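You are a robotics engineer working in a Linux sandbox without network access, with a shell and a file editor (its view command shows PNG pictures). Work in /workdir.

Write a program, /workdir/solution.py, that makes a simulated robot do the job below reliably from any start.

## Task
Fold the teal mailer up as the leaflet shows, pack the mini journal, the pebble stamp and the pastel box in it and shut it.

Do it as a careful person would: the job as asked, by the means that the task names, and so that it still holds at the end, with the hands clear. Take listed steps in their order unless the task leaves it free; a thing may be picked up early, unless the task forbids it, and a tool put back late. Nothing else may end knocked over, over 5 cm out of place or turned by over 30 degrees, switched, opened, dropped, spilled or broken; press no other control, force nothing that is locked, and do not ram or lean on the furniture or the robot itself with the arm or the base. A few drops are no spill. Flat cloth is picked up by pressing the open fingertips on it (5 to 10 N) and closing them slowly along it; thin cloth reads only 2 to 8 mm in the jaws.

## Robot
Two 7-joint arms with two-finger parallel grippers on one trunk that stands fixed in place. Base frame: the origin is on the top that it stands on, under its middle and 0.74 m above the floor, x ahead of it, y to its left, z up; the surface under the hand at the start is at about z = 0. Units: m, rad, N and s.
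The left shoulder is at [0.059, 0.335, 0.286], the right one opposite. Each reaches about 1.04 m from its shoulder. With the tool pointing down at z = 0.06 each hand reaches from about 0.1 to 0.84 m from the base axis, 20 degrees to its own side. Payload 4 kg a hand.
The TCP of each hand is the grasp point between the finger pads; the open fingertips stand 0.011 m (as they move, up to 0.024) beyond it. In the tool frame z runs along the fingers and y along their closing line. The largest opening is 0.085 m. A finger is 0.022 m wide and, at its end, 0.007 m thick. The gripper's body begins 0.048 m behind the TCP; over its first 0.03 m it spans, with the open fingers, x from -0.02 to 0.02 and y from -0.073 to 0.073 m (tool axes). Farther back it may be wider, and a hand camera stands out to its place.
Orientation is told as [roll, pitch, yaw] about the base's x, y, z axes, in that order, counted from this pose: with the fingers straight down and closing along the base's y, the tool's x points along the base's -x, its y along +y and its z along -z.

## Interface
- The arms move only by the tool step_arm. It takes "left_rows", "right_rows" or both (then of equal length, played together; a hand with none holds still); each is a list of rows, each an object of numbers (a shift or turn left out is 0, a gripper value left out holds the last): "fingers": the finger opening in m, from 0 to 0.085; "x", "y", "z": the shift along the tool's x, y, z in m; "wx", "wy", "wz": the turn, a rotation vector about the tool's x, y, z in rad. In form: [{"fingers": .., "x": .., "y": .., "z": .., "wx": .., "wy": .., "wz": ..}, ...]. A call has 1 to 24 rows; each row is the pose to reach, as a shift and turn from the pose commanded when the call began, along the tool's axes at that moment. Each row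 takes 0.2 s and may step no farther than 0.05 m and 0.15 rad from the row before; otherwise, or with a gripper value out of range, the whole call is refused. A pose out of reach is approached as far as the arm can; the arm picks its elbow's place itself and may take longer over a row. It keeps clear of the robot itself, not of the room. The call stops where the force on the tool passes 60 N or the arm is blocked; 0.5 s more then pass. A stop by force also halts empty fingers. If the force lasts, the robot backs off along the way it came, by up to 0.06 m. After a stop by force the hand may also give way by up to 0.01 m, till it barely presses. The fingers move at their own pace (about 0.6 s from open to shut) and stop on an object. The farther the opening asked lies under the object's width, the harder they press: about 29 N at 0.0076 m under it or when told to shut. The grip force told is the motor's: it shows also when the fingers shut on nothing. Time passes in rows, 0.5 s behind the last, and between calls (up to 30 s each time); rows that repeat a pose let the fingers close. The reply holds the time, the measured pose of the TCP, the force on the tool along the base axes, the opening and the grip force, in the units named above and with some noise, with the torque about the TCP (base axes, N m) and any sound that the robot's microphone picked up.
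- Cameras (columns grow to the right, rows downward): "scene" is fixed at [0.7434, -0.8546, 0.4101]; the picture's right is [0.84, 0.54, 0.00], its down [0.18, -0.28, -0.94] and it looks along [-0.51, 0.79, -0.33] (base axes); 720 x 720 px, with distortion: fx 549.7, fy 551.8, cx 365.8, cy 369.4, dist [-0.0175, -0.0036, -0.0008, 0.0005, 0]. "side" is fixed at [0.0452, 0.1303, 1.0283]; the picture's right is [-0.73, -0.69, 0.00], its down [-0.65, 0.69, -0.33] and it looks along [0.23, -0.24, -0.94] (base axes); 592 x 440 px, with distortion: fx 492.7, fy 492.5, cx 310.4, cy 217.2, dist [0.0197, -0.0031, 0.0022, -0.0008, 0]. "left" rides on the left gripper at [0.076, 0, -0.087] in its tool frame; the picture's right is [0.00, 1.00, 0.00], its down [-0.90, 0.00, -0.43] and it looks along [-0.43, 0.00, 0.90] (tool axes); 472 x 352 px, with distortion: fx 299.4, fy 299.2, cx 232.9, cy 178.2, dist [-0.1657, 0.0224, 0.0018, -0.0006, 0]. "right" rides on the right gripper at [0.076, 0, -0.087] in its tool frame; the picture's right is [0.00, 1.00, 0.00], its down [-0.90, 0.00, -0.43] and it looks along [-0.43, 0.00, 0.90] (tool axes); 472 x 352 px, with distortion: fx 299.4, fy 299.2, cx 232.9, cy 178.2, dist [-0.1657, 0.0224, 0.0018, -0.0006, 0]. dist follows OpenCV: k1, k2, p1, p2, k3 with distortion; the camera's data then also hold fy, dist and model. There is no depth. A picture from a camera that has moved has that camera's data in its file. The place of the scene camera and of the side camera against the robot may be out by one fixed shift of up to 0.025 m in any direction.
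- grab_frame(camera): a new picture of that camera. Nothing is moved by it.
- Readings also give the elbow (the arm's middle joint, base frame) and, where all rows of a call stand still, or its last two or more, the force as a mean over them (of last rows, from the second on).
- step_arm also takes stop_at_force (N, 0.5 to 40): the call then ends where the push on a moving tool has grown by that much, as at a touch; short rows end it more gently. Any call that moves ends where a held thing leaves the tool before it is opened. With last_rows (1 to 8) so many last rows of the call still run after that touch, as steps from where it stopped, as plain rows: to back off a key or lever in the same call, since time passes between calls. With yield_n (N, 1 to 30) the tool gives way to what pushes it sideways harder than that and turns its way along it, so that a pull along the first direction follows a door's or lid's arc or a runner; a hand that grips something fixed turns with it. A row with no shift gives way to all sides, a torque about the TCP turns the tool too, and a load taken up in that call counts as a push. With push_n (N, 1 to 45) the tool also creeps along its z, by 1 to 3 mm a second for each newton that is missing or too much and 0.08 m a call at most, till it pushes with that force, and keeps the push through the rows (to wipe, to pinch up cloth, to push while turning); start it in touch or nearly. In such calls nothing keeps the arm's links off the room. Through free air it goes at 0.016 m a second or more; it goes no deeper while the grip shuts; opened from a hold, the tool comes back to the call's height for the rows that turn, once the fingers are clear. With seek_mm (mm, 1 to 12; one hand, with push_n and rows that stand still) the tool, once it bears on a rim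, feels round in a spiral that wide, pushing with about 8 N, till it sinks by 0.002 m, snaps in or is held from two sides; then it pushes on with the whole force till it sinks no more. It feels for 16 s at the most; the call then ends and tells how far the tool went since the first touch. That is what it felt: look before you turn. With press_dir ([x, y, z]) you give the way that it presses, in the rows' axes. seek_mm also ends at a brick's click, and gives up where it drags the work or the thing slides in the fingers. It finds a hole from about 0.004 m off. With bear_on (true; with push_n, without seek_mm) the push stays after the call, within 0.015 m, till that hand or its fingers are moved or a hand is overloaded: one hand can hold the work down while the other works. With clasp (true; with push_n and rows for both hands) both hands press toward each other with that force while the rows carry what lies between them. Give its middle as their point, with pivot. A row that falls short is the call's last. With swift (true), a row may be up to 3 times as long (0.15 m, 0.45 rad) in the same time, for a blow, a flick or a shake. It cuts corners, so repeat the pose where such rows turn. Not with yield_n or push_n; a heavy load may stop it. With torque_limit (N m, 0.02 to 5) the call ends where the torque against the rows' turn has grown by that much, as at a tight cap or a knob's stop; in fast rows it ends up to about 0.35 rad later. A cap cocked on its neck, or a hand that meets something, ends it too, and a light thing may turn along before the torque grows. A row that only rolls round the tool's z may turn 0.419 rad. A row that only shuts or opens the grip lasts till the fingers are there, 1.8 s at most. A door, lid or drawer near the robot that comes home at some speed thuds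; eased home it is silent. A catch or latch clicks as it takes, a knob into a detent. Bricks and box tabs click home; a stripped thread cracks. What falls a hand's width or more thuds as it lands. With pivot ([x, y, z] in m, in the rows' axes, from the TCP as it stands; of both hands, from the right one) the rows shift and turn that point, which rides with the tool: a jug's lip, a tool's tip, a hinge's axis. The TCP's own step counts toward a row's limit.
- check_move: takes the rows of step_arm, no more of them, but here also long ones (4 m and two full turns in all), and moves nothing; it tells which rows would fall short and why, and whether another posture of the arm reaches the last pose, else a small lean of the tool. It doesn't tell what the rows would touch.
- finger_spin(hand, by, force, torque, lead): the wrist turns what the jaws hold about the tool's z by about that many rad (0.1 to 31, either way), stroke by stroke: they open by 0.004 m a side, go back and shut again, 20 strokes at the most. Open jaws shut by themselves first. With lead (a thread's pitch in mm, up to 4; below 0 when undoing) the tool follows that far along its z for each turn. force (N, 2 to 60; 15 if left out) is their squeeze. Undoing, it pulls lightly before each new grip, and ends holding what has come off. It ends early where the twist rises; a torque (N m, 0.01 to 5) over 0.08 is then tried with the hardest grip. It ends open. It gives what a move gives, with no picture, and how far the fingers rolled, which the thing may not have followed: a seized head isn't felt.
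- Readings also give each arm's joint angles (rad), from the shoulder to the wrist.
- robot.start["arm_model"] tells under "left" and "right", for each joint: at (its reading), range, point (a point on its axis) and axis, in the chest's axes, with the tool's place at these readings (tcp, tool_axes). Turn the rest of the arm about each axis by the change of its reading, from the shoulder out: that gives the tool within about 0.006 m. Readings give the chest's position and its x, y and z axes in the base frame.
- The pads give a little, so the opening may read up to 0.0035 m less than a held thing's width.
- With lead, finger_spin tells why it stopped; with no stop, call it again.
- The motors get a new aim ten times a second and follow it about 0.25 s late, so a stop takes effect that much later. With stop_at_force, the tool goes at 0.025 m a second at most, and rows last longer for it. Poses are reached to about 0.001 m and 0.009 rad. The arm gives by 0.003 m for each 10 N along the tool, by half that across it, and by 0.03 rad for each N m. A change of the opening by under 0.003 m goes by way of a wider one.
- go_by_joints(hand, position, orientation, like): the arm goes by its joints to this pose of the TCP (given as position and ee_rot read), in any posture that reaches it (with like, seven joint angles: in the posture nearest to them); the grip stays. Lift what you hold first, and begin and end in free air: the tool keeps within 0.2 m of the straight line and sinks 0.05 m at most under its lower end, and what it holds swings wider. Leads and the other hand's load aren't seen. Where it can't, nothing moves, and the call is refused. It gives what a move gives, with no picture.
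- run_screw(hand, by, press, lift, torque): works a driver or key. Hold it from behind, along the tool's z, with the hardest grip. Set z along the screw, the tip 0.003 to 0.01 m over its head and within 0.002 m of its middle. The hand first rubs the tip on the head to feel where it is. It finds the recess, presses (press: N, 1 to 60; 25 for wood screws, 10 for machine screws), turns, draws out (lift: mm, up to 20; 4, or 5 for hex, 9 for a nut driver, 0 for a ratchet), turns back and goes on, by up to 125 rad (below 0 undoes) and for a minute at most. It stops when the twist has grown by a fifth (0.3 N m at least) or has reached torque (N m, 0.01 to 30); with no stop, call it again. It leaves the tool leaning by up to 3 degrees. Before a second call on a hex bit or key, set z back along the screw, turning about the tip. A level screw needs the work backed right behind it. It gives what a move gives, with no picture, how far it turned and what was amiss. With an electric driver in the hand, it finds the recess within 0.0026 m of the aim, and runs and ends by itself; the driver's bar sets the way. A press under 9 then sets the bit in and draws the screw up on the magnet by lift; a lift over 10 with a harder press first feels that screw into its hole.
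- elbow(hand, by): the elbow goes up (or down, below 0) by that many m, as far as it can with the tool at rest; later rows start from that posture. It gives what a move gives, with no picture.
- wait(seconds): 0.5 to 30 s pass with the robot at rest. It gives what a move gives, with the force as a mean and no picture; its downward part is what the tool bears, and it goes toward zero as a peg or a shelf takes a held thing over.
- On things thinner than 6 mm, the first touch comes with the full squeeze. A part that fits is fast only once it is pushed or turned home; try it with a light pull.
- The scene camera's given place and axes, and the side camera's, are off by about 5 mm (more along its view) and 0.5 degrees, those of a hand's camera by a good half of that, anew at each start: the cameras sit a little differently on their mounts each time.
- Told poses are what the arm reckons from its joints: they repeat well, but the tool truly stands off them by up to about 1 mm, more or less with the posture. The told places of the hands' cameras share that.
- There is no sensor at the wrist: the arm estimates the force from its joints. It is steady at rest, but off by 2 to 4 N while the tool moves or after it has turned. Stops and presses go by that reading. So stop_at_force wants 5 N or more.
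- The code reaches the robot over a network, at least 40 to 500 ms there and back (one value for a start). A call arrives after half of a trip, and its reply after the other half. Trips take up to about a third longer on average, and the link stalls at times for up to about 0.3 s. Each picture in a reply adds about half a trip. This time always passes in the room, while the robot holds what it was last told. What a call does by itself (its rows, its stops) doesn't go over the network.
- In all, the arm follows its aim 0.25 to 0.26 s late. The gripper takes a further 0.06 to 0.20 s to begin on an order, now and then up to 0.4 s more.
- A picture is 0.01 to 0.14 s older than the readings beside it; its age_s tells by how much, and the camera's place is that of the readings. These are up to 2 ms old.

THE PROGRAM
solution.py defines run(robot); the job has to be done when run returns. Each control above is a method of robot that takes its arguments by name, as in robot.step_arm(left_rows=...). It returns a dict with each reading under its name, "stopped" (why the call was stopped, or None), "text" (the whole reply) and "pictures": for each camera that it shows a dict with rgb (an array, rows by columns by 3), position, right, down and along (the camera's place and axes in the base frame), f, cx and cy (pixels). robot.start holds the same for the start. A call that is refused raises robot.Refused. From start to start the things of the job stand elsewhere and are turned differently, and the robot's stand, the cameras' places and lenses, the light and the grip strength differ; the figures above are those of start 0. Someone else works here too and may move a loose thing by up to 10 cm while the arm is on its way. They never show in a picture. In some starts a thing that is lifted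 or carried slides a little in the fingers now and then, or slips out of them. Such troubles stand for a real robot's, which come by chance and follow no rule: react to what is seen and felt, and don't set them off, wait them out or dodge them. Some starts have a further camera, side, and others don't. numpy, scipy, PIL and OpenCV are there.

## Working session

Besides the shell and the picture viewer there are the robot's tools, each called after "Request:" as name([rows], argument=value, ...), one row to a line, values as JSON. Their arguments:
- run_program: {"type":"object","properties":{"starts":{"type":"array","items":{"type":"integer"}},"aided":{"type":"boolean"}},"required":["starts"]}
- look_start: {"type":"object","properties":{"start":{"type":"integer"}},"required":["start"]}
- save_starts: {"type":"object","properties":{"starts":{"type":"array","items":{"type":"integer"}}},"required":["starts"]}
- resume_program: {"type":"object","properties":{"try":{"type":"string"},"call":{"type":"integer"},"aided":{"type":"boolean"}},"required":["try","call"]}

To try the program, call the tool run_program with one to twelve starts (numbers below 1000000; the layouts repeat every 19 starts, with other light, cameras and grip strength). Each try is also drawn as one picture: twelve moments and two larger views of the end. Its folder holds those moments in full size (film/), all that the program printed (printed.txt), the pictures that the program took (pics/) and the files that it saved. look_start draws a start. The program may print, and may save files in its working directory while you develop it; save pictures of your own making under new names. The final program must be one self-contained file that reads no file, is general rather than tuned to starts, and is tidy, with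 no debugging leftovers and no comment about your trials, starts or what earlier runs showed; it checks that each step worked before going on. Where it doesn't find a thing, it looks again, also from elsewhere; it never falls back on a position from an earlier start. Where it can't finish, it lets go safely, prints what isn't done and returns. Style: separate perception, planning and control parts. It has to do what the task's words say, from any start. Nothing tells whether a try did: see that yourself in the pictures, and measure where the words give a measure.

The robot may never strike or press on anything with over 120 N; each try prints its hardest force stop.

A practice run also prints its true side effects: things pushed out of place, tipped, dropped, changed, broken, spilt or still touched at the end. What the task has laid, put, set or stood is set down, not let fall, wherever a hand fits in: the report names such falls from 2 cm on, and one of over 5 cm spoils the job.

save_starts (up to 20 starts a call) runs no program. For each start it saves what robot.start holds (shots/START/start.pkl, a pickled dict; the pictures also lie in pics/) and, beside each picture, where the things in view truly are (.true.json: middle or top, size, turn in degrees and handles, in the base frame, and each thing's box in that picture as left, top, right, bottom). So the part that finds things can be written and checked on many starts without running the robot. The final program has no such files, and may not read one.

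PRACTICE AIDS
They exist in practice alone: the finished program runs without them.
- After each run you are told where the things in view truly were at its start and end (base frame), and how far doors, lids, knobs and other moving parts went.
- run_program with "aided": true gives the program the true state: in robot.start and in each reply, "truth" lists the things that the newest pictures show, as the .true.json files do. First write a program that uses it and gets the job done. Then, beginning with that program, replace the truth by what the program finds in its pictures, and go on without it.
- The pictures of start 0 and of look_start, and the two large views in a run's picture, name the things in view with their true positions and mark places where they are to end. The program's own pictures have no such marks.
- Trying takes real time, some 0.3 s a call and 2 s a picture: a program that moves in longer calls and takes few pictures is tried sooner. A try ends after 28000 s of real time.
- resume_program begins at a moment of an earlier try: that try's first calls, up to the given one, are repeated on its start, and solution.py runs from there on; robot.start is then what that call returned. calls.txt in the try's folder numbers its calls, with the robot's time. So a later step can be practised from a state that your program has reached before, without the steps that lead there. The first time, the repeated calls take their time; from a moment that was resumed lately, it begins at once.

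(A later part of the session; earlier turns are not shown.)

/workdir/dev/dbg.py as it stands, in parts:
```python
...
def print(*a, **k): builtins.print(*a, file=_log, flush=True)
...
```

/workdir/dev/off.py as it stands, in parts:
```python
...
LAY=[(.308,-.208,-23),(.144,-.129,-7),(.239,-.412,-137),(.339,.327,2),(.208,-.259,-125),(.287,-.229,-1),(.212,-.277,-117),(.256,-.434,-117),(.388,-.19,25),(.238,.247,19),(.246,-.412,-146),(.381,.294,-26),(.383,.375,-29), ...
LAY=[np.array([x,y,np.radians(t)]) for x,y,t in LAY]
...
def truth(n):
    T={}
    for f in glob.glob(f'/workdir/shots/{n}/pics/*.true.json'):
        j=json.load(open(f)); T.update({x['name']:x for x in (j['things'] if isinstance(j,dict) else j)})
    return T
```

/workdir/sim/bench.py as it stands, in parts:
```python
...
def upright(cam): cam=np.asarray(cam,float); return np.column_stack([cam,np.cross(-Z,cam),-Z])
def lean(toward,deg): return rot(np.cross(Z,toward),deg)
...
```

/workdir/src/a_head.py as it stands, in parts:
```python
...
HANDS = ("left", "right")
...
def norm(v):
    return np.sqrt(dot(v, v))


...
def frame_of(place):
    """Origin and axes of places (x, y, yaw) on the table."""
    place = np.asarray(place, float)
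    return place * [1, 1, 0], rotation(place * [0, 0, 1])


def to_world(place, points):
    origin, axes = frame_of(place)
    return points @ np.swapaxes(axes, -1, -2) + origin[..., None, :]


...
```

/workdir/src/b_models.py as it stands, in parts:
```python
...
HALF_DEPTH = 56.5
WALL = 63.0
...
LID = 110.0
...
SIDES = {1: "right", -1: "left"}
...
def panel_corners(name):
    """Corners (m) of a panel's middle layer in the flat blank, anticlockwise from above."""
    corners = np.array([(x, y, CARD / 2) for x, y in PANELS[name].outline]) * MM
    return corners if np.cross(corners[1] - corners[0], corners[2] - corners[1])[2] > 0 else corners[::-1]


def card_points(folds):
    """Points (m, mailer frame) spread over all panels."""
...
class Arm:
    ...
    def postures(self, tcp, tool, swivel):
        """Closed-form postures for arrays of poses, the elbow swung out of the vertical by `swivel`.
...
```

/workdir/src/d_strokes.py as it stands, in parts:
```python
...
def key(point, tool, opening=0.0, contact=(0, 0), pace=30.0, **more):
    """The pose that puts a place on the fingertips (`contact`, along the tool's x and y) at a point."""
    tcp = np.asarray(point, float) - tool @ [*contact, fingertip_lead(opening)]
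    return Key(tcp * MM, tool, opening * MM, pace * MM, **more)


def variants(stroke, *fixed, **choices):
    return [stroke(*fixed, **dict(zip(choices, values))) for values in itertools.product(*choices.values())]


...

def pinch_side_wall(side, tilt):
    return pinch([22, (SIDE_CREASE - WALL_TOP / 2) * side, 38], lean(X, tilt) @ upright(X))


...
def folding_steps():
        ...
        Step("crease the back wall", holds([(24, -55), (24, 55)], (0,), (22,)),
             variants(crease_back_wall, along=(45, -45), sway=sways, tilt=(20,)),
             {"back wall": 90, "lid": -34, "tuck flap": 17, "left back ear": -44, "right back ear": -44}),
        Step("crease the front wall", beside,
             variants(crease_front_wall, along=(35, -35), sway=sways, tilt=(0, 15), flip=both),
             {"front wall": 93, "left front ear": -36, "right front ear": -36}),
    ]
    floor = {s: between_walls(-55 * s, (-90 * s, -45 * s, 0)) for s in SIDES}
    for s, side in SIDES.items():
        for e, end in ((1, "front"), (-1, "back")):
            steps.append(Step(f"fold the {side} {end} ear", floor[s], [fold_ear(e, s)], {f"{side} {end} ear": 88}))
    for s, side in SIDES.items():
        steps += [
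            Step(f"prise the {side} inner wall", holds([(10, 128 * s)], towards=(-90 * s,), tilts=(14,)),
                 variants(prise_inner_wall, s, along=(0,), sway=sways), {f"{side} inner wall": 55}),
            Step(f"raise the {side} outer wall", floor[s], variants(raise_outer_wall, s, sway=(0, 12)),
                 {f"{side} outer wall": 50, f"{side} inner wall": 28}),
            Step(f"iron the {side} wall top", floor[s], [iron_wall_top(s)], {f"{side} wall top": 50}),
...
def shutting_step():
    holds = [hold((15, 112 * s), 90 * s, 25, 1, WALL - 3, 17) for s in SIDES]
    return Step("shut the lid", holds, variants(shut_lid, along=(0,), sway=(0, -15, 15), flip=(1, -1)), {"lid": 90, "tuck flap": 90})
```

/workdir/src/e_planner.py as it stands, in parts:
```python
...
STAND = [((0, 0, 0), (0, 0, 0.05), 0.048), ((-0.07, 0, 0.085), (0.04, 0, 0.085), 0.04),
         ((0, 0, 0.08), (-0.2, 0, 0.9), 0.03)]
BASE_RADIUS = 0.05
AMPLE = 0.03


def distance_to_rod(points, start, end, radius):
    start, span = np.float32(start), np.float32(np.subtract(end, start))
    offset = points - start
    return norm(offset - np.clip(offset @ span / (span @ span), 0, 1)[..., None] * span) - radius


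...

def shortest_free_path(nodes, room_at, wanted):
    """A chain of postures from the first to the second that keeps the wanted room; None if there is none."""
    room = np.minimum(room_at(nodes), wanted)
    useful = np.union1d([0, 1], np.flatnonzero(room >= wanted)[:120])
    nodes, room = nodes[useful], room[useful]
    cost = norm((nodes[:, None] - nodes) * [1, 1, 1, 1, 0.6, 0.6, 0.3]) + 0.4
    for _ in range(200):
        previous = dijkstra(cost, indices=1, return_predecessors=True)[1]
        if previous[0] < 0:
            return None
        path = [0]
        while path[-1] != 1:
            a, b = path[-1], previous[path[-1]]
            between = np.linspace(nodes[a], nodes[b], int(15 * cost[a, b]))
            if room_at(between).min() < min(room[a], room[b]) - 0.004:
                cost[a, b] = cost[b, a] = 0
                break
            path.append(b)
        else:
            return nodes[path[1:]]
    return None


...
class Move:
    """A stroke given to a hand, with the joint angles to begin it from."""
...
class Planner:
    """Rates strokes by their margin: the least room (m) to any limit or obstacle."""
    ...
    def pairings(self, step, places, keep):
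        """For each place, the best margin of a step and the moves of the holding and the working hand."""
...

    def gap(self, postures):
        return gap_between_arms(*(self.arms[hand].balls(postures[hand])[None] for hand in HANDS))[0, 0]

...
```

```bash
cd /workdir && python3 - <<'EOF'
p='src/d_strokes.py'; s=open(p).read()
s=s.replace('''def pinch_side_wall''','''def take_handle(crease, outward, along, sway, flip):
    """Pinch a panel that stands half up or upright on a crease across X, to slide the mailer by it."""
    def at(out, z, opening, **more):
        return key([crease + out * outward, along, z], lean(Y, sway) @ upright(Y * flip), opening, **more)

    return [at(13, 95, 80), at(13, 30, 80), at(2, 30, 25, pace=5), at(0, 30, 0, dwell=0.8)]


def handles(folds):
    panels = (("front wall", HALF_DEPTH, 1), ("tuck flap", -HALF_DEPTH - WALL - LID, -1))
    raised = [(crease, outward) for name, crease, outward in panels if folds.get(name, 0) > 35]
    return variants(take_handle, *raised[0], along=(40, -40), sway=(0, -20, 20), flip=(1, -1)) if raised else []


def pinch_side_wall''')
s=s.replace('''    for s, side in SIDES.items():
        steps += [''','''    for s, side in reversed(SIDES.items()):
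        steps += [''')
open(p,'w').write(s)
p='src/e_planner.py'; s=open(p).read()
s=s.replace('''def shortest_free_path(nodes, room_at, wanted):
    """A chain of postures from''','''def shortest_free_path(nodes, weights, room_at, wanted):
    """A chain of nodes from''').replace("* [1, 1, 1, 1, 0.6, 0.6, 0.3])","* weights)").replace("shortest_free_path(nodes, room_at, wanted)","shortest_free_path(nodes, JOINT_WEIGHTS, room_at, wanted)")
s=s.replace("AMPLE = 0.03\n","AMPLE = 0.03\nENOUGH = 0.015\nJOINT_WEIGHTS = np.array([1, 1, 1, 1, 0.6, 0.6, 0.3])\nPLACE_WEIGHTS = np.array([6, 6, 1.5])\n")
s=s.replace('''    def gap(self, postures):''','''    def card_clearance(self, places, card, may_slide_under):
        """Room round the card at each place. Flat card fits under the robot's feet."""
        points = to_world(places, card).astype(np.float32)
        feet = [(arm.shoulder * [1, 1, 0], arm.shoulder, BASE_RADIUS) for arm in self.arms.values()]
        to_robot = np.min([distance_to_rod(points, *rod) for rod in STAND + feet], axis=0)
        to_robot[..., may_slide_under & (card[:, 2] < 0.005)] = 1
        return np.minimum(to_robot, self.room.clearance(points)).min(-1)

    def standing(self, places, folds):
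        """Margin of the mailer itself at each place; its floor has to be on the table."""
        borne = self.room.bears(to_world(places, panel_corners("floor"))).all(-1)
        return np.where(borne, self.card_clearance(places, card_points(folds), True), -1.0)

    def rate(self, step, folds, places, keep=10):
        """As `pairings`, minding also that the panels which the step moves are free."""
        stages = np.array([card_points(folds | {name: (1 - t) * folds.get(name, 0) + t * angle
                                                for name, angle in step.leaves.items()}) for t in (0, 0.5, 1)])
        swept = np.concatenate(stages[:, norm(stages[2] - stages[0]) > 0.004])
        free = self.card_clearance(places, swept, False) + ENOUGH
        return [(min(margin, room), *moves) for (margin, *moves), room in zip(self.pairings(step, places, keep), free)]

    def good_places(self, steps, folds, place):
        """Places where the first of the steps can be made; those that serve for more steps come first."""
        chance = np.random.default_rng()
        centres, spread, found = place[None], np.array([0.25, 0.25, 0.9]), []
        for count in (300, 80, 40):
            places = centres[chance.integers(len(centres), size=3000)] + chance.normal(0, spread, (3000, 3))
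            places = places[self.standing(places, folds) > ENOUGH][:count]
            served, margin = np.zeros(len(places)), np.full(len(places), AMPLE)
            alive, state = np.arange(len(places)), dict(folds)
            for step in steps:
                if not len(alive):
                    break
                margins = np.array([found[0] for found in self.rate(step, state, places[alive])])
                alive, margins = alive[margins > ENOUGH], margins[margins > ENOUGH]
                served[alive] += 1
                margin[alive] = np.minimum(margin[alive], margins)
                state |= step.leaves
            scores = served + 60 * margin - 0.5 * norm((places - place) * PLACE_WEIGHTS)
            found = sorted(found + list(zip(scores[served > 0], places[served > 0])), key=lambda pair: -pair[0])
            if found:
                centres, spread = np.array([at for _, at in found[:6]]), np.array([0.04, 0.04, 0.15])
        return [at for _, at in found]

    def slide(self, folds, place, goal):
        """A grip on the mailer and the places by way of which it is slid to a goal; None if there is no way."""
        chance = np.random.default_rng()
        between = place + chance.random((600, 1)) * (goal - place) + chance.normal(0, [0.08, 0.08, 0.35], (600, 3))
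        nodes = np.vstack([place, goal, between[self.standing(between, folds) > 0]])

        def reach(hand, grip, places):
            origin, axes = frame_of(places)
            joints, balls, room = self.arms[hand].postures(origin + axes @ grip.tcp, axes @ grip.tool, np.zeros(1))
            return np.minimum(room, self.clearance(hand, balls)), joints

        ways = [(min(reach(hand, k, nodes[:2])[0].min() for k in keys), hand, keys)
                for keys in handles(folds) for hand in HANDS]
        for margin, hand, keys in sorted(ways, key=lambda way: -min(way[0], AMPLE) + 0.1 * way[2][0].tool[2, 2])[:4]:
            def room_at(places):
                return np.minimum(reach(hand, keys[-1], places)[0], self.standing(places, folds))

            path = shortest_free_path(nodes, PLACE_WEIGHTS, room_at, ENOUGH) if margin > 0.005 else None
            if path is not None:
                return Move(hand, keys, reach(hand, keys[0], nodes[:1])[1][0]), path
        return None

    def gap(self, postures):''')
open(p,'w').write(s)
EOF
cat >> dev/off.py <<'EOF'
class TrueRoom:
    def __init__(s,n):
        T=truth(n); s.o,s.R=frame_of(LAY[n]); st=T['pebble stamp']
        s.board=np.array([*st['centre'][:2],np.radians(st['yaw']+5)]); s.board[:2]=to_world(s.board,np.array([[0,.01,0]]))[0,:2]
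        s.leaf=np.array([*T['leaflet']['centre'][:2],np.radians(T['leaflet']['yaw'])]) if 'leaflet' in T else np.r_[to_world(LAY[n],np.array([[-.48,0,0]]))[0,:2],LAY[n][2]+np.pi/2]
    def clearance(s,b):
        def box(pl,h): o,R=frame_of(pl); return norm(np.maximum(np.abs((b-o)@R)-h,0))
        return np.min([box(s.board,[.05,.15,.025]),box(s.leaf,[.21,.09,.1]),box(s.leaf,[.21,.03,.265]),((b-s.o)@s.R)[...,0]+.62],0).astype(np.float32)
    def bears(s,p): q=(p-s.o)@s.R; return (q[...,0]<.15)&(q[...,0]>-.6)&(q[...,1]<.6)
EOF
cat > tmp/p2.py <<'EOF'
exec(open('/workdir/dev/off.py').read())
for n in map(int,sys.argv[1:]):
    t=time.time(); P=Planner(ARMS,TrueRoom(n)); place=LAY[n]; folds={}; steps=folding_steps()+[shutting_step()]; out=[]
    if P.rate(steps[0],folds,place[None],99)[0][0]<.008: steps[:2]=steps[1::-1]; out.append('tuck first')
    for i,st in enumerate(steps):
        m=P.rate(st,folds,place[None],99)[0][0]
        if m<.008:
            G=P.good_places(steps[i:],folds,place)
            for j,g in enumerate(G[:3]+G[3::8]):
                r=P.slide(folds,place,g)
                if r: break
            else: out.append('STUCK %s (%d places)'%(st.name,len(G))); break
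            out.append('[#%d %d legs d=%.2f to %.2f %.2f %d]'%(j,len(r[1]),norm((g-place)[:2]),*g[:2],np.degrees(g[2]))); place=g; m=P.rate(st,folds,place[None],99)[0][0]
        out.append('%d'%(m*1000)); folds|=st.leaves
    print(n,' '.join(out),'%.0fs'%(time.time()-t),flush=True)
EOF
export OMP_NUM_THREADS=1; (python3 tmp/p2.py $(seq 0 2 18) > tmp/o1 2>&1 &  python3 tmp/p2.py $(seq 1 2 17) > tmp/o2 2>&1; wait); sort -n tmp/o1 tmp/o2
```

```text
0 31 28 30 30 31 31 31 [#0 1 legs d=0.05 to 0.35 -0.22 -4] 31 27 26 31 30 31 26 31 31 31 [#0 1 legs d=0.07 to 0.34 -0.29 -9] 28 30 31 27 6s
1 30 15 [#0 1 legs d=0.12 to 0.07 -0.22 0] 15 STUCK crease the back wall (70 places) 8s
2 tuck first 31 [#0 1 legs d=0.07 to 0.30 -0.37 -199] 30 30 23 30 16 30 10 [#0 1 legs d=0.18 to 0.37 -0.21 -314] 31 27 31 31 30 27 31 29 28 [#0 1 legs d=0.07 to 0.41 -0.27 -326] 28 30 29 28 11s
3 31 [#0 1 legs d=0.16 to 0.43 0.20 4] 31 31 31 31 31 31 31 31 27 31 31 31 27 31 31 31 31 29 31 31 9s
4 tuck first 9 [#0 1 legs d=0.08 to 0.27 -0.20 -83] 31 29 26 27 28 [#0 2 legs d=0.15 to 0.29 -0.35 -10] 30 30 31 [#0 2 legs d=0.17 to 0.38 -0.21 34] 21 31 31 31 27 30 29 28 15 31 29 29 12s
5 31 [#0 1 legs d=0.06 to 0.35 -0.22 -14] 29 30 30 31 31 30 30 [#0 1 legs d=0.03 to 0.35 -0.25 -8] 30 21 31 30 31 26 31 31 31 16 28 31 30 8s
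6 tuck first 28 [#0 1 legs d=0.11 to 0.26 -0.17 -75] 30 26 28 26 23 [#0 2 legs d=0.18 to 0.28 -0.35 -15] 31 31 30 [#0 1 legs d=0.11 to 0.31 -0.24 10] 26 31 27 30 26 31 29 30 [#0 1 legs d=0.05 to 0.35 -0.28 -10] 28 30 31 28 12s
7 30 29 [#0 2 legs d=0.24 to 0.26 -0.19 -82] 25 20 27 25 [#0 2 legs d=0.21 to 0.27 -0.40 -29] 28 29 29 [#0 1 legs d=0.21 to 0.36 -0.21 21] 27 28 28 28 24 28 28 28 [#0 1 legs d=0.09 to 0.40 -0.29 10] 16 18 28 28 12s
8 31 [#0 1 legs d=0.05 to 0.38 -0.24 -8] 27 30 31 31 31 30 31 30 20 31 30 31 26 31 31 31 29 30 31 30 7s
9 31 28 [#0 2 legs d=0.46 to 0.44 -0.17 -3] 31 31 31 31 30 31 30 27 31 31 31 27 31 31 31 30 30 31 31 6s
10 tuck first 31 [#0 1 legs d=0.21 to 0.28 -0.20 -85] 31 29 30 30 28 [#0 2 legs d=0.21 to 0.28 -0.41 -33] 31 30 30 [#1 1 legs d=0.18 to 0.33 -0.24 5] 26 31 30 31 26 31 30 30 [#0 1 legs d=0.07 to 0.40 -0.23 -6] 29 30 31 30 11s
11 31 [#0 2 legs d=0.09 to 0.38 0.20 -187] 31 30 31 31 20 28 31 31 27 29 30 29 27 31 30 29 29 31 29 27 7s
12 31 30 30 [#0 2 legs d=0.12 to 0.33 0.27 11] 30 31 30 21 30 30 26 31 31 31 18 31 21 30 19 16 31 30 4s
13 31 [#0 1 legs d=0.08 to 0.35 -0.20 -14] 31 30 30 31 31 30 20 [#0 1 legs d=0.34 to 0.48 0.11 1] 31 27 31 31 31 27 31 31 31 31 30 31 31 8s
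14 31 20 31 30 31 13 31 29 16 27 31 29 29 21 31 31 31 30 12 31 29 1s
15 31 [#0 1 legs d=0.09 to 0.38 0.15 -13] 29 30 31 31 31 30 29 [#0 1 legs d=0.05 to 0.42 0.18 -41] 28 27 31 29 29 27 31 31 31 30 22 31 29 8s
16 27 31 29 26 [#0 2 legs d=0.04 to 0.27 -0.42 -22] 31 31 30 31 31 [#0 2 legs d=0.25 to 0.34 -0.18 -140] 27 31 28 30 27 30 30 29 28 [#0 1 legs d=0.10 to 0.37 -0.28 -118] 29 30 31 9s
17 31 30 30 30 31 30 [#0 1 legs d=0.05 to 0.36 -0.24 -8] 30 31 24 26 31 30 31 26 31 31 31 19 20 31 30 3s
18 31 [#0 2 legs d=0.16 to 0.36 -0.27 -22] 31 28 31 31 31 30 30 [#0 1 legs d=0.07 to 0.32 -0.22 17] 31 27 31 30 31 25 31 29 30 [#0 1 legs d=0.08 to 0.37 -0.27 26] 28 30 31 29 8s
```

```bash
cd /workdir && ls && wc -l src/*.py dev/*.py && cat src/a_head.py src/b_models.py
```

```text
dev
pics
runs
shots
sim
solution.py
src
start0
tmp
  110 src/a_head.py
  202 src/b_models.py
  311 src/d_strokes.py
  213 src/e_planner.py
  104 src/f_rig.py
   54 src/g_hands.py
   21 dev/arm.py
   63 dev/dbg.py
   23 dev/e1.py
   29 dev/e2.py
   23 dev/e3.py
   26 dev/e4.py
   23 dev/e5.py
   28 dev/e6.py
   41 dev/e7.py
   51 dev/e8.py
   20 dev/e9.py
   46 dev/fake.py
  106 dev/lib0.py
   11 dev/mont.py
   29 dev/off.py
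   24 dev/ut.py
   15 dev/x0.py
   13 dev/x1.py
 1586 total
"""Fold the teal mailer, pack the three things in it and shut it.

One hand holds the card down while the other makes a fold. Creases are bent past
their final angle and held there, because the card springs back. When the arms
cannot make a fold where the mailer lies, the mailer is slid to a better place.

Mailer frame: origin under the middle of its floor, X towards the front wall,
Z up. The card and the strokes on it are given in mm and degrees, all else in m
and rad.
"""
import itertools
import re
from dataclasses import dataclass, field, replace

import cv2
import numpy as np
from scipy import ndimage, sparse
from scipy.sparse.csgraph import dijkstra
from scipy.spatial import cKDTree
from scipy.spatial.transform import Rotation

HANDS = ("left", "right")
MM = 0.001
X, Y, Z = np.eye(3)


class Setback(Exception):
    """A step did not work; it may be tried again."""


class GiveUp(Exception):
    """The job cannot be finished."""


# ======================================================================
# Geometry
# ======================================================================

def other(hand):
    return HANDS[hand == "left"]


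def norm(v):
    return np.sqrt(dot(v, v))


def dot(a, b):
    return np.einsum("...i,...i->...", a, b)


def unit(v):
    return v / np.maximum(norm(v), 1e-9)[..., None]


def wrap(angle):
    return (angle + np.pi) % (2 * np.pi) - np.pi


def polar(radius, degrees):
    return radius * np.array([np.cos(np.radians(degrees)), np.sin(np.radians(degrees))])


def rotation(vector):
    return Rotation.from_rotvec(vector).as_matrix()


def turn_between(a, b):
    """Rotation vector, in the axes of a, that turns a into b."""
    return Rotation.from_matrix(a.T @ b).as_rotvec()


def angle_about(a, b, axis):
    return np.arctan2(dot(np.cross(a, b), axis), dot(a, b))


def upright(camera_side):
    """Tool axes with the fingers straight down and the camera on the given side."""
    return np.column_stack([camera_side, np.cross(-Z, camera_side), -Z])


def lean(toward, degrees):
    """Rotation that tips the top of an upright tool toward a level direction."""
    return rotation(np.cross(Z, toward) * np.radians(degrees))


def heading(degrees):
    return np.append(polar(1.0, degrees), 0.0)


def frame_of(place):
    """Origin and axes of places (x, y, yaw) on the table."""
    place = np.asarray(place, float)
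    return place * [1, 1, 0], rotation(place * [0, 0, 1])


def to_world(place, points):
    origin, axes = frame_of(place)
    return points @ np.swapaxes(axes, -1, -2) + origin[..., None, :]


def along_outline(polygon, spacing):
    """Points at about the given spacing round a polygon, and the direction of their edges."""
    points, directions = [], []
    for a, b in zip(polygon, np.roll(polygon, -1, axis=0)):
        count = max(1, round(norm(b - a) / spacing))
        points += [a + (b - a) * (i + 0.5) / count for i in range(count)]
        directions += [unit(b - a)] * count
    return np.array(points), np.array(directions)


# ======================================================================
# Models of the mailer and of the robot
# ======================================================================

CARD = 3.0
HALF_DEPTH = 56.5
WALL = 63.0
EAR_CREASE = 95.0
SIDE_CREASE = 98.2
WALL_TOP = 6.9
INNER_WALL = 60.4
LID = 110.0
WING_CREASE = 87.2
TUCK = 56.0
SIDES = {1: "right", -1: "left"}


@dataclass
class Panel:
    """A piece of the flat blank; its crease runs through `crease`, across `outward`."""
    parent: str
    crease: np.ndarray
    outward: np.ndarray
    outline: list


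def blank_panels():
    def rectangle(x0, x1, y0, y1):
        return [(x0, y0), (x1, y0), (x1, y1), (x0, y1)]

    rim = HALF_DEPTH + WALL
    fold = rim + LID
    top = SIDE_CREASE + WALL
    inner = top + WALL_TOP
    ear = [(4, 0), (4, 49), (8, 53), (46.2, 53), (60.5, 27.5), (62, 0)]
    wing = [(2, 0), (7, 15), (15, 27), (25, 36), (50, 53), (83, 53), (102, 0)]
    tuck = [(0, 81), (34, 81), (45, 78), (53, 70), (TUCK, 59)]
    tuck += [(u, -v) for u, v in reversed(tuck)]
    panels = {
        "floor": Panel(None, None, None, rectangle(-HALF_DEPTH, HALF_DEPTH, -SIDE_CREASE, SIDE_CREASE)),
        "front wall": Panel("floor", X * HALF_DEPTH, X, rectangle(HALF_DEPTH, rim, -EAR_CREASE, EAR_CREASE)),
        "back wall": Panel("floor", -X * HALF_DEPTH, -X, rectangle(-HALF_DEPTH, -rim, -EAR_CREASE, EAR_CREASE)),
        "lid": Panel("back wall", -X * rim, -X, rectangle(-rim, -fold, -WING_CREASE, WING_CREASE)),
        "tuck flap": Panel("lid", -X * fold, -X, [(-fold - u, v) for u, v in tuck]),
    }
    for s, side in SIDES.items():
        for e, end in ((1, "front"), (-1, "back")):
            outline = [(e * (HALF_DEPTH + u), s * (EAR_CREASE + v)) for u, v in ear]
            panels[f"{side} {end} ear"] = Panel(f"{end} wall", s * Y * EAR_CREASE, s * Y, outline)
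        edge = s * (inner + INNER_WALL)
        panels[f"{side} outer wall"] = Panel(
            "floor", s * Y * SIDE_CREASE, s * Y, rectangle(-57.7, 57.7, s * SIDE_CREASE, s * top))
        panels[f"{side} wall top"] = Panel(
            f"{side} outer wall", s * Y * top, s * Y, rectangle(-53.5, 53.5, s * top, s * inner))
        panels[f"{side} inner wall"] = Panel(
            f"{side} wall top", s * Y * inner, s * Y,
            [(-53.5, s * inner), (53.5, s * inner), (50.5, edge), (-50.5, edge)])
        panels[f"{side} lid wing"] = Panel(
            "lid", s * Y * WING_CREASE, s * Y, [(-rim - u, s * (WING_CREASE + v)) for u, v in wing])
    return panels


PANELS = blank_panels()
CREASES = [name for name in PANELS if name != "floor"]


def panel_frames(folds):
    """For each panel, the rotation and shift (m) from the flat blank to the folded mailer."""
    frames = {"floor": (np.eye(3), np.zeros(3))}
    for name in CREASES:
        panel = PANELS[name]
        axes, shift = frames[panel.parent]
        pivot = (panel.crease + Z * CARD / 2) * MM
        bend = cv2.Rodrigues(np.cross(panel.outward, Z) * np.radians(folds.get(name, 0.0)))[0]
        frames[name] = (axes @ bend, shift + axes @ (pivot - bend @ pivot))
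    return frames


def panel_corners(name):
    """Corners (m) of a panel's middle layer in the flat blank, anticlockwise from above."""
    corners = np.array([(x, y, CARD / 2) for x, y in PANELS[name].outline]) * MM
    return corners if np.cross(corners[1] - corners[0], corners[2] - corners[1])[2] > 0 else corners[::-1]


def card_points(folds):
    """Points (m, mailer frame) spread over all panels."""
    cloud = []
    for name, (axes, shift) in panel_frames(folds).items():
        rim, _ = along_outline(panel_corners(name), 0.02)
        cloud.append(np.vstack([rim, (rim[::2] + rim.mean(0)) / 2]) @ axes.T + shift)
    return np.vstack(cloud)


FINGER_HALF_WIDTH = 11.0
FINGER_THICKNESS = 7.0
WIDE_OPEN = 85.0
TOOL_AT_REST = np.diag([-1.0, 1.0, -1.0])
HAND_BALLS = np.array([
    (0, 0, 0.008, 0.016), (0, 0, -0.02, 0.024), (0, 0.043, -0.058, 0.024), (0, -0.043, -0.058, 0.024),
    (0.078, 0, -0.1, 0.026), (0.055, 0.025, -0.16, 0.025), (0.055, -0.025, -0.16, 0.025),
    (-0.005, 0, -0.105, 0.047), (0, 0, -0.17, 0.044), (0, 0, -0.24, 0.048)])
ARM_RADII = np.r_[HAND_BALLS[:, 3], [0.055, 0.048, 0.048, 0.065], [0.055] * 3]


def fingertip_lead(opening):
    """How far (mm) the fingertips stand beyond the TCP at an opening (mm)."""
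    return np.sqrt(57.5 ** 2 - (opening / 2 - 5.7) ** 2) - 33.0


class Arm:
    """Kinematics of one arm."""

    def __init__(self, model, chest):
        self.reference = np.array(model["at"])
        self.low, self.high = np.array(model["range"]).T
        self.points = np.array(model["point"]) + chest
        self.axes = unit(np.array(model["axis"]))
        self.tcp = np.array(model["tcp"]) + chest
        self.tool = Rotation.from_matrix(np.array(model["tool_axes"]).T).as_matrix()
        tcp, _, points, axes = self.forward(np.zeros(7))
        self.signs = np.sign(axes[:, 1] + axes[:, 2])
        self.shoulder = np.append(points[0, :2], points[1, 2])
        self.upper, self.fore, self.hand = np.diff(np.append(points[[1, 3, 5], 2], tcp[2]))

    def forward(self, joints):
        """TCP, tool axes, and a point on and the direction of each joint's axis, for arrays of postures."""
        shift = np.zeros(joints.shape[:-1] + (3,))
        axes, points, directions = rotation(shift), [], []
        for point, axis, angle in zip(self.points, self.axes, (joints - self.reference).T):
            turn = rotation(np.multiply.outer(angle, axis))
            points.append(axes @ point + shift)
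            directions.append(axes @ axis)
            axes = axes @ turn
            shift = points[-1] - axes @ point
        return axes @ self.tcp + shift, axes @ self.tool, np.array(points), np.array(directions)

    def track(self, joints, tcp, tool):
        """The joint angles nearest to the given ones that reach a pose; None if there are none."""
        joints = np.array(joints, float)
        for _ in range(15):
            at, axes, points, directions = self.forward(joints)
            error = np.r_[tcp - at, axes @ turn_between(axes, tool)]
            if norm(error) < 2e-4:
                return joints if np.all((joints > self.low) & (joints < self.high)) else None
            jacobian = np.vstack([np.cross(directions, at - points).T, directions.T])
            change = jacobian.T @ np.linalg.solve(jacobian @ jacobian.T + 1e-5 * np.eye(6), error)
            joints += change * min(1.0, 0.3 / np.abs(change).max())
        return None

    def postures(self, tcp, tool, swivel):
        """Closed-form postures for arrays of poses, the elbow swung out of the vertical by `swivel`.

        Gives the joint angles, the balls that wrap the arm and the room (m) left to the arm's limits.
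        """
        wrist = tcp - self.hand * tool[..., 2]
        span = norm(wrist - self.shoulder)
        ahead = (wrist - self.shoulder) / span[..., None]
        up = unit(Z - ahead * ahead[..., 2:])
        bulge = np.cos(swivel)[..., None] * up + np.sin(swivel)[..., None] * np.cross(ahead, up)
        length = np.clip(span, 0.2, self.upper + self.fore - 1e-3)[..., None]
        foot = (self.upper ** 2 - self.fore ** 2 + length ** 2) / (2 * length)
        elbow = self.shoulder + foot * ahead + np.sqrt(self.upper ** 2 - foot ** 2) * bulge
        upper, fore = (elbow - self.shoulder) / self.upper, unit(wrist - elbow)
        elbow_axis = np.cross(bulge, ahead)
        shoulder_axis = unit(np.cross(Z, upper))
        wrist_axis = unit(np.cross(fore, tool[..., 2]))
        joints = self.signs * np.stack([
            angle_about(Y, shoulder_axis, Z), angle_about(Z, upper, shoulder_axis),
            angle_about(shoulder_axis, elbow_axis, upper), angle_about(upper, fore, elbow_axis),
            angle_about(elbow_axis, wrist_axis, fore), angle_about(fore, tool[..., 2], wrist_axis),
            angle_about(wrist_axis, -tool[..., 1], tool[..., 2])], axis=-1)
        slack = np.minimum(self.high - joints, joints - self.low)
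        slack[..., 3] = np.abs(joints[..., 5]) - 0.1
        room = np.minimum(0.15 * (slack.min(-1) - 0.08), np.minimum(span - 0.25, 0.728 - span))
        return joints, self.wrap_in_balls(tcp, tool, wrist, elbow), room

    def balls(self, joints):
        tcp, tool, points, _ = self.forward(joints)
        return self.wrap_in_balls(tcp, tool, points[5], points[3])

    def wrap_in_balls(self, tcp, tool, wrist, elbow):
        balls = np.empty(elbow.shape[:-1] + (len(ARM_RADII), 3), np.float32)
        balls[..., :len(HAND_BALLS), :] = tcp[..., None, :] + HAND_BALLS[:, :3] @ np.swapaxes(tool, -1, -2)
        links = [wrist + (elbow - wrist) * t for t in (0, 0.3, 0.62, 1)]
        links += [elbow + (self.shoulder - elbow) * t for t in (0.25, 0.5, 0.75)]
        for i, point in enumerate(links, len(HAND_BALLS)):
            balls[..., i, :] = point
        return balls


def gap_between_arms(one, another):
    """Least gap between each of the ball sets (..., a, balls, 3) and each of (..., b, balls, 3)."""
    count = len(ARM_RADII)
    p = one.reshape(one.shape[:-3] + (-1, 3))
    q = another.reshape(another.shape[:-3] + (-1, 3))
    squares = dot(p, p)[..., None] + dot(q, q)[..., None, :] - 2 * p @ np.swapaxes(q, -1, -2)
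    distances = np.sqrt(np.abs(squares)).reshape(one.shape[:-2] + (count, -1, count))
    near_tool = 0.012 * (np.arange(count) < len(HAND_BALLS) - 1)
    radii = (ARM_RADII - near_tool).astype(np.float32)
    return ((distances - radii[:, None, None]).min(-3) - radii).min(-1)
```

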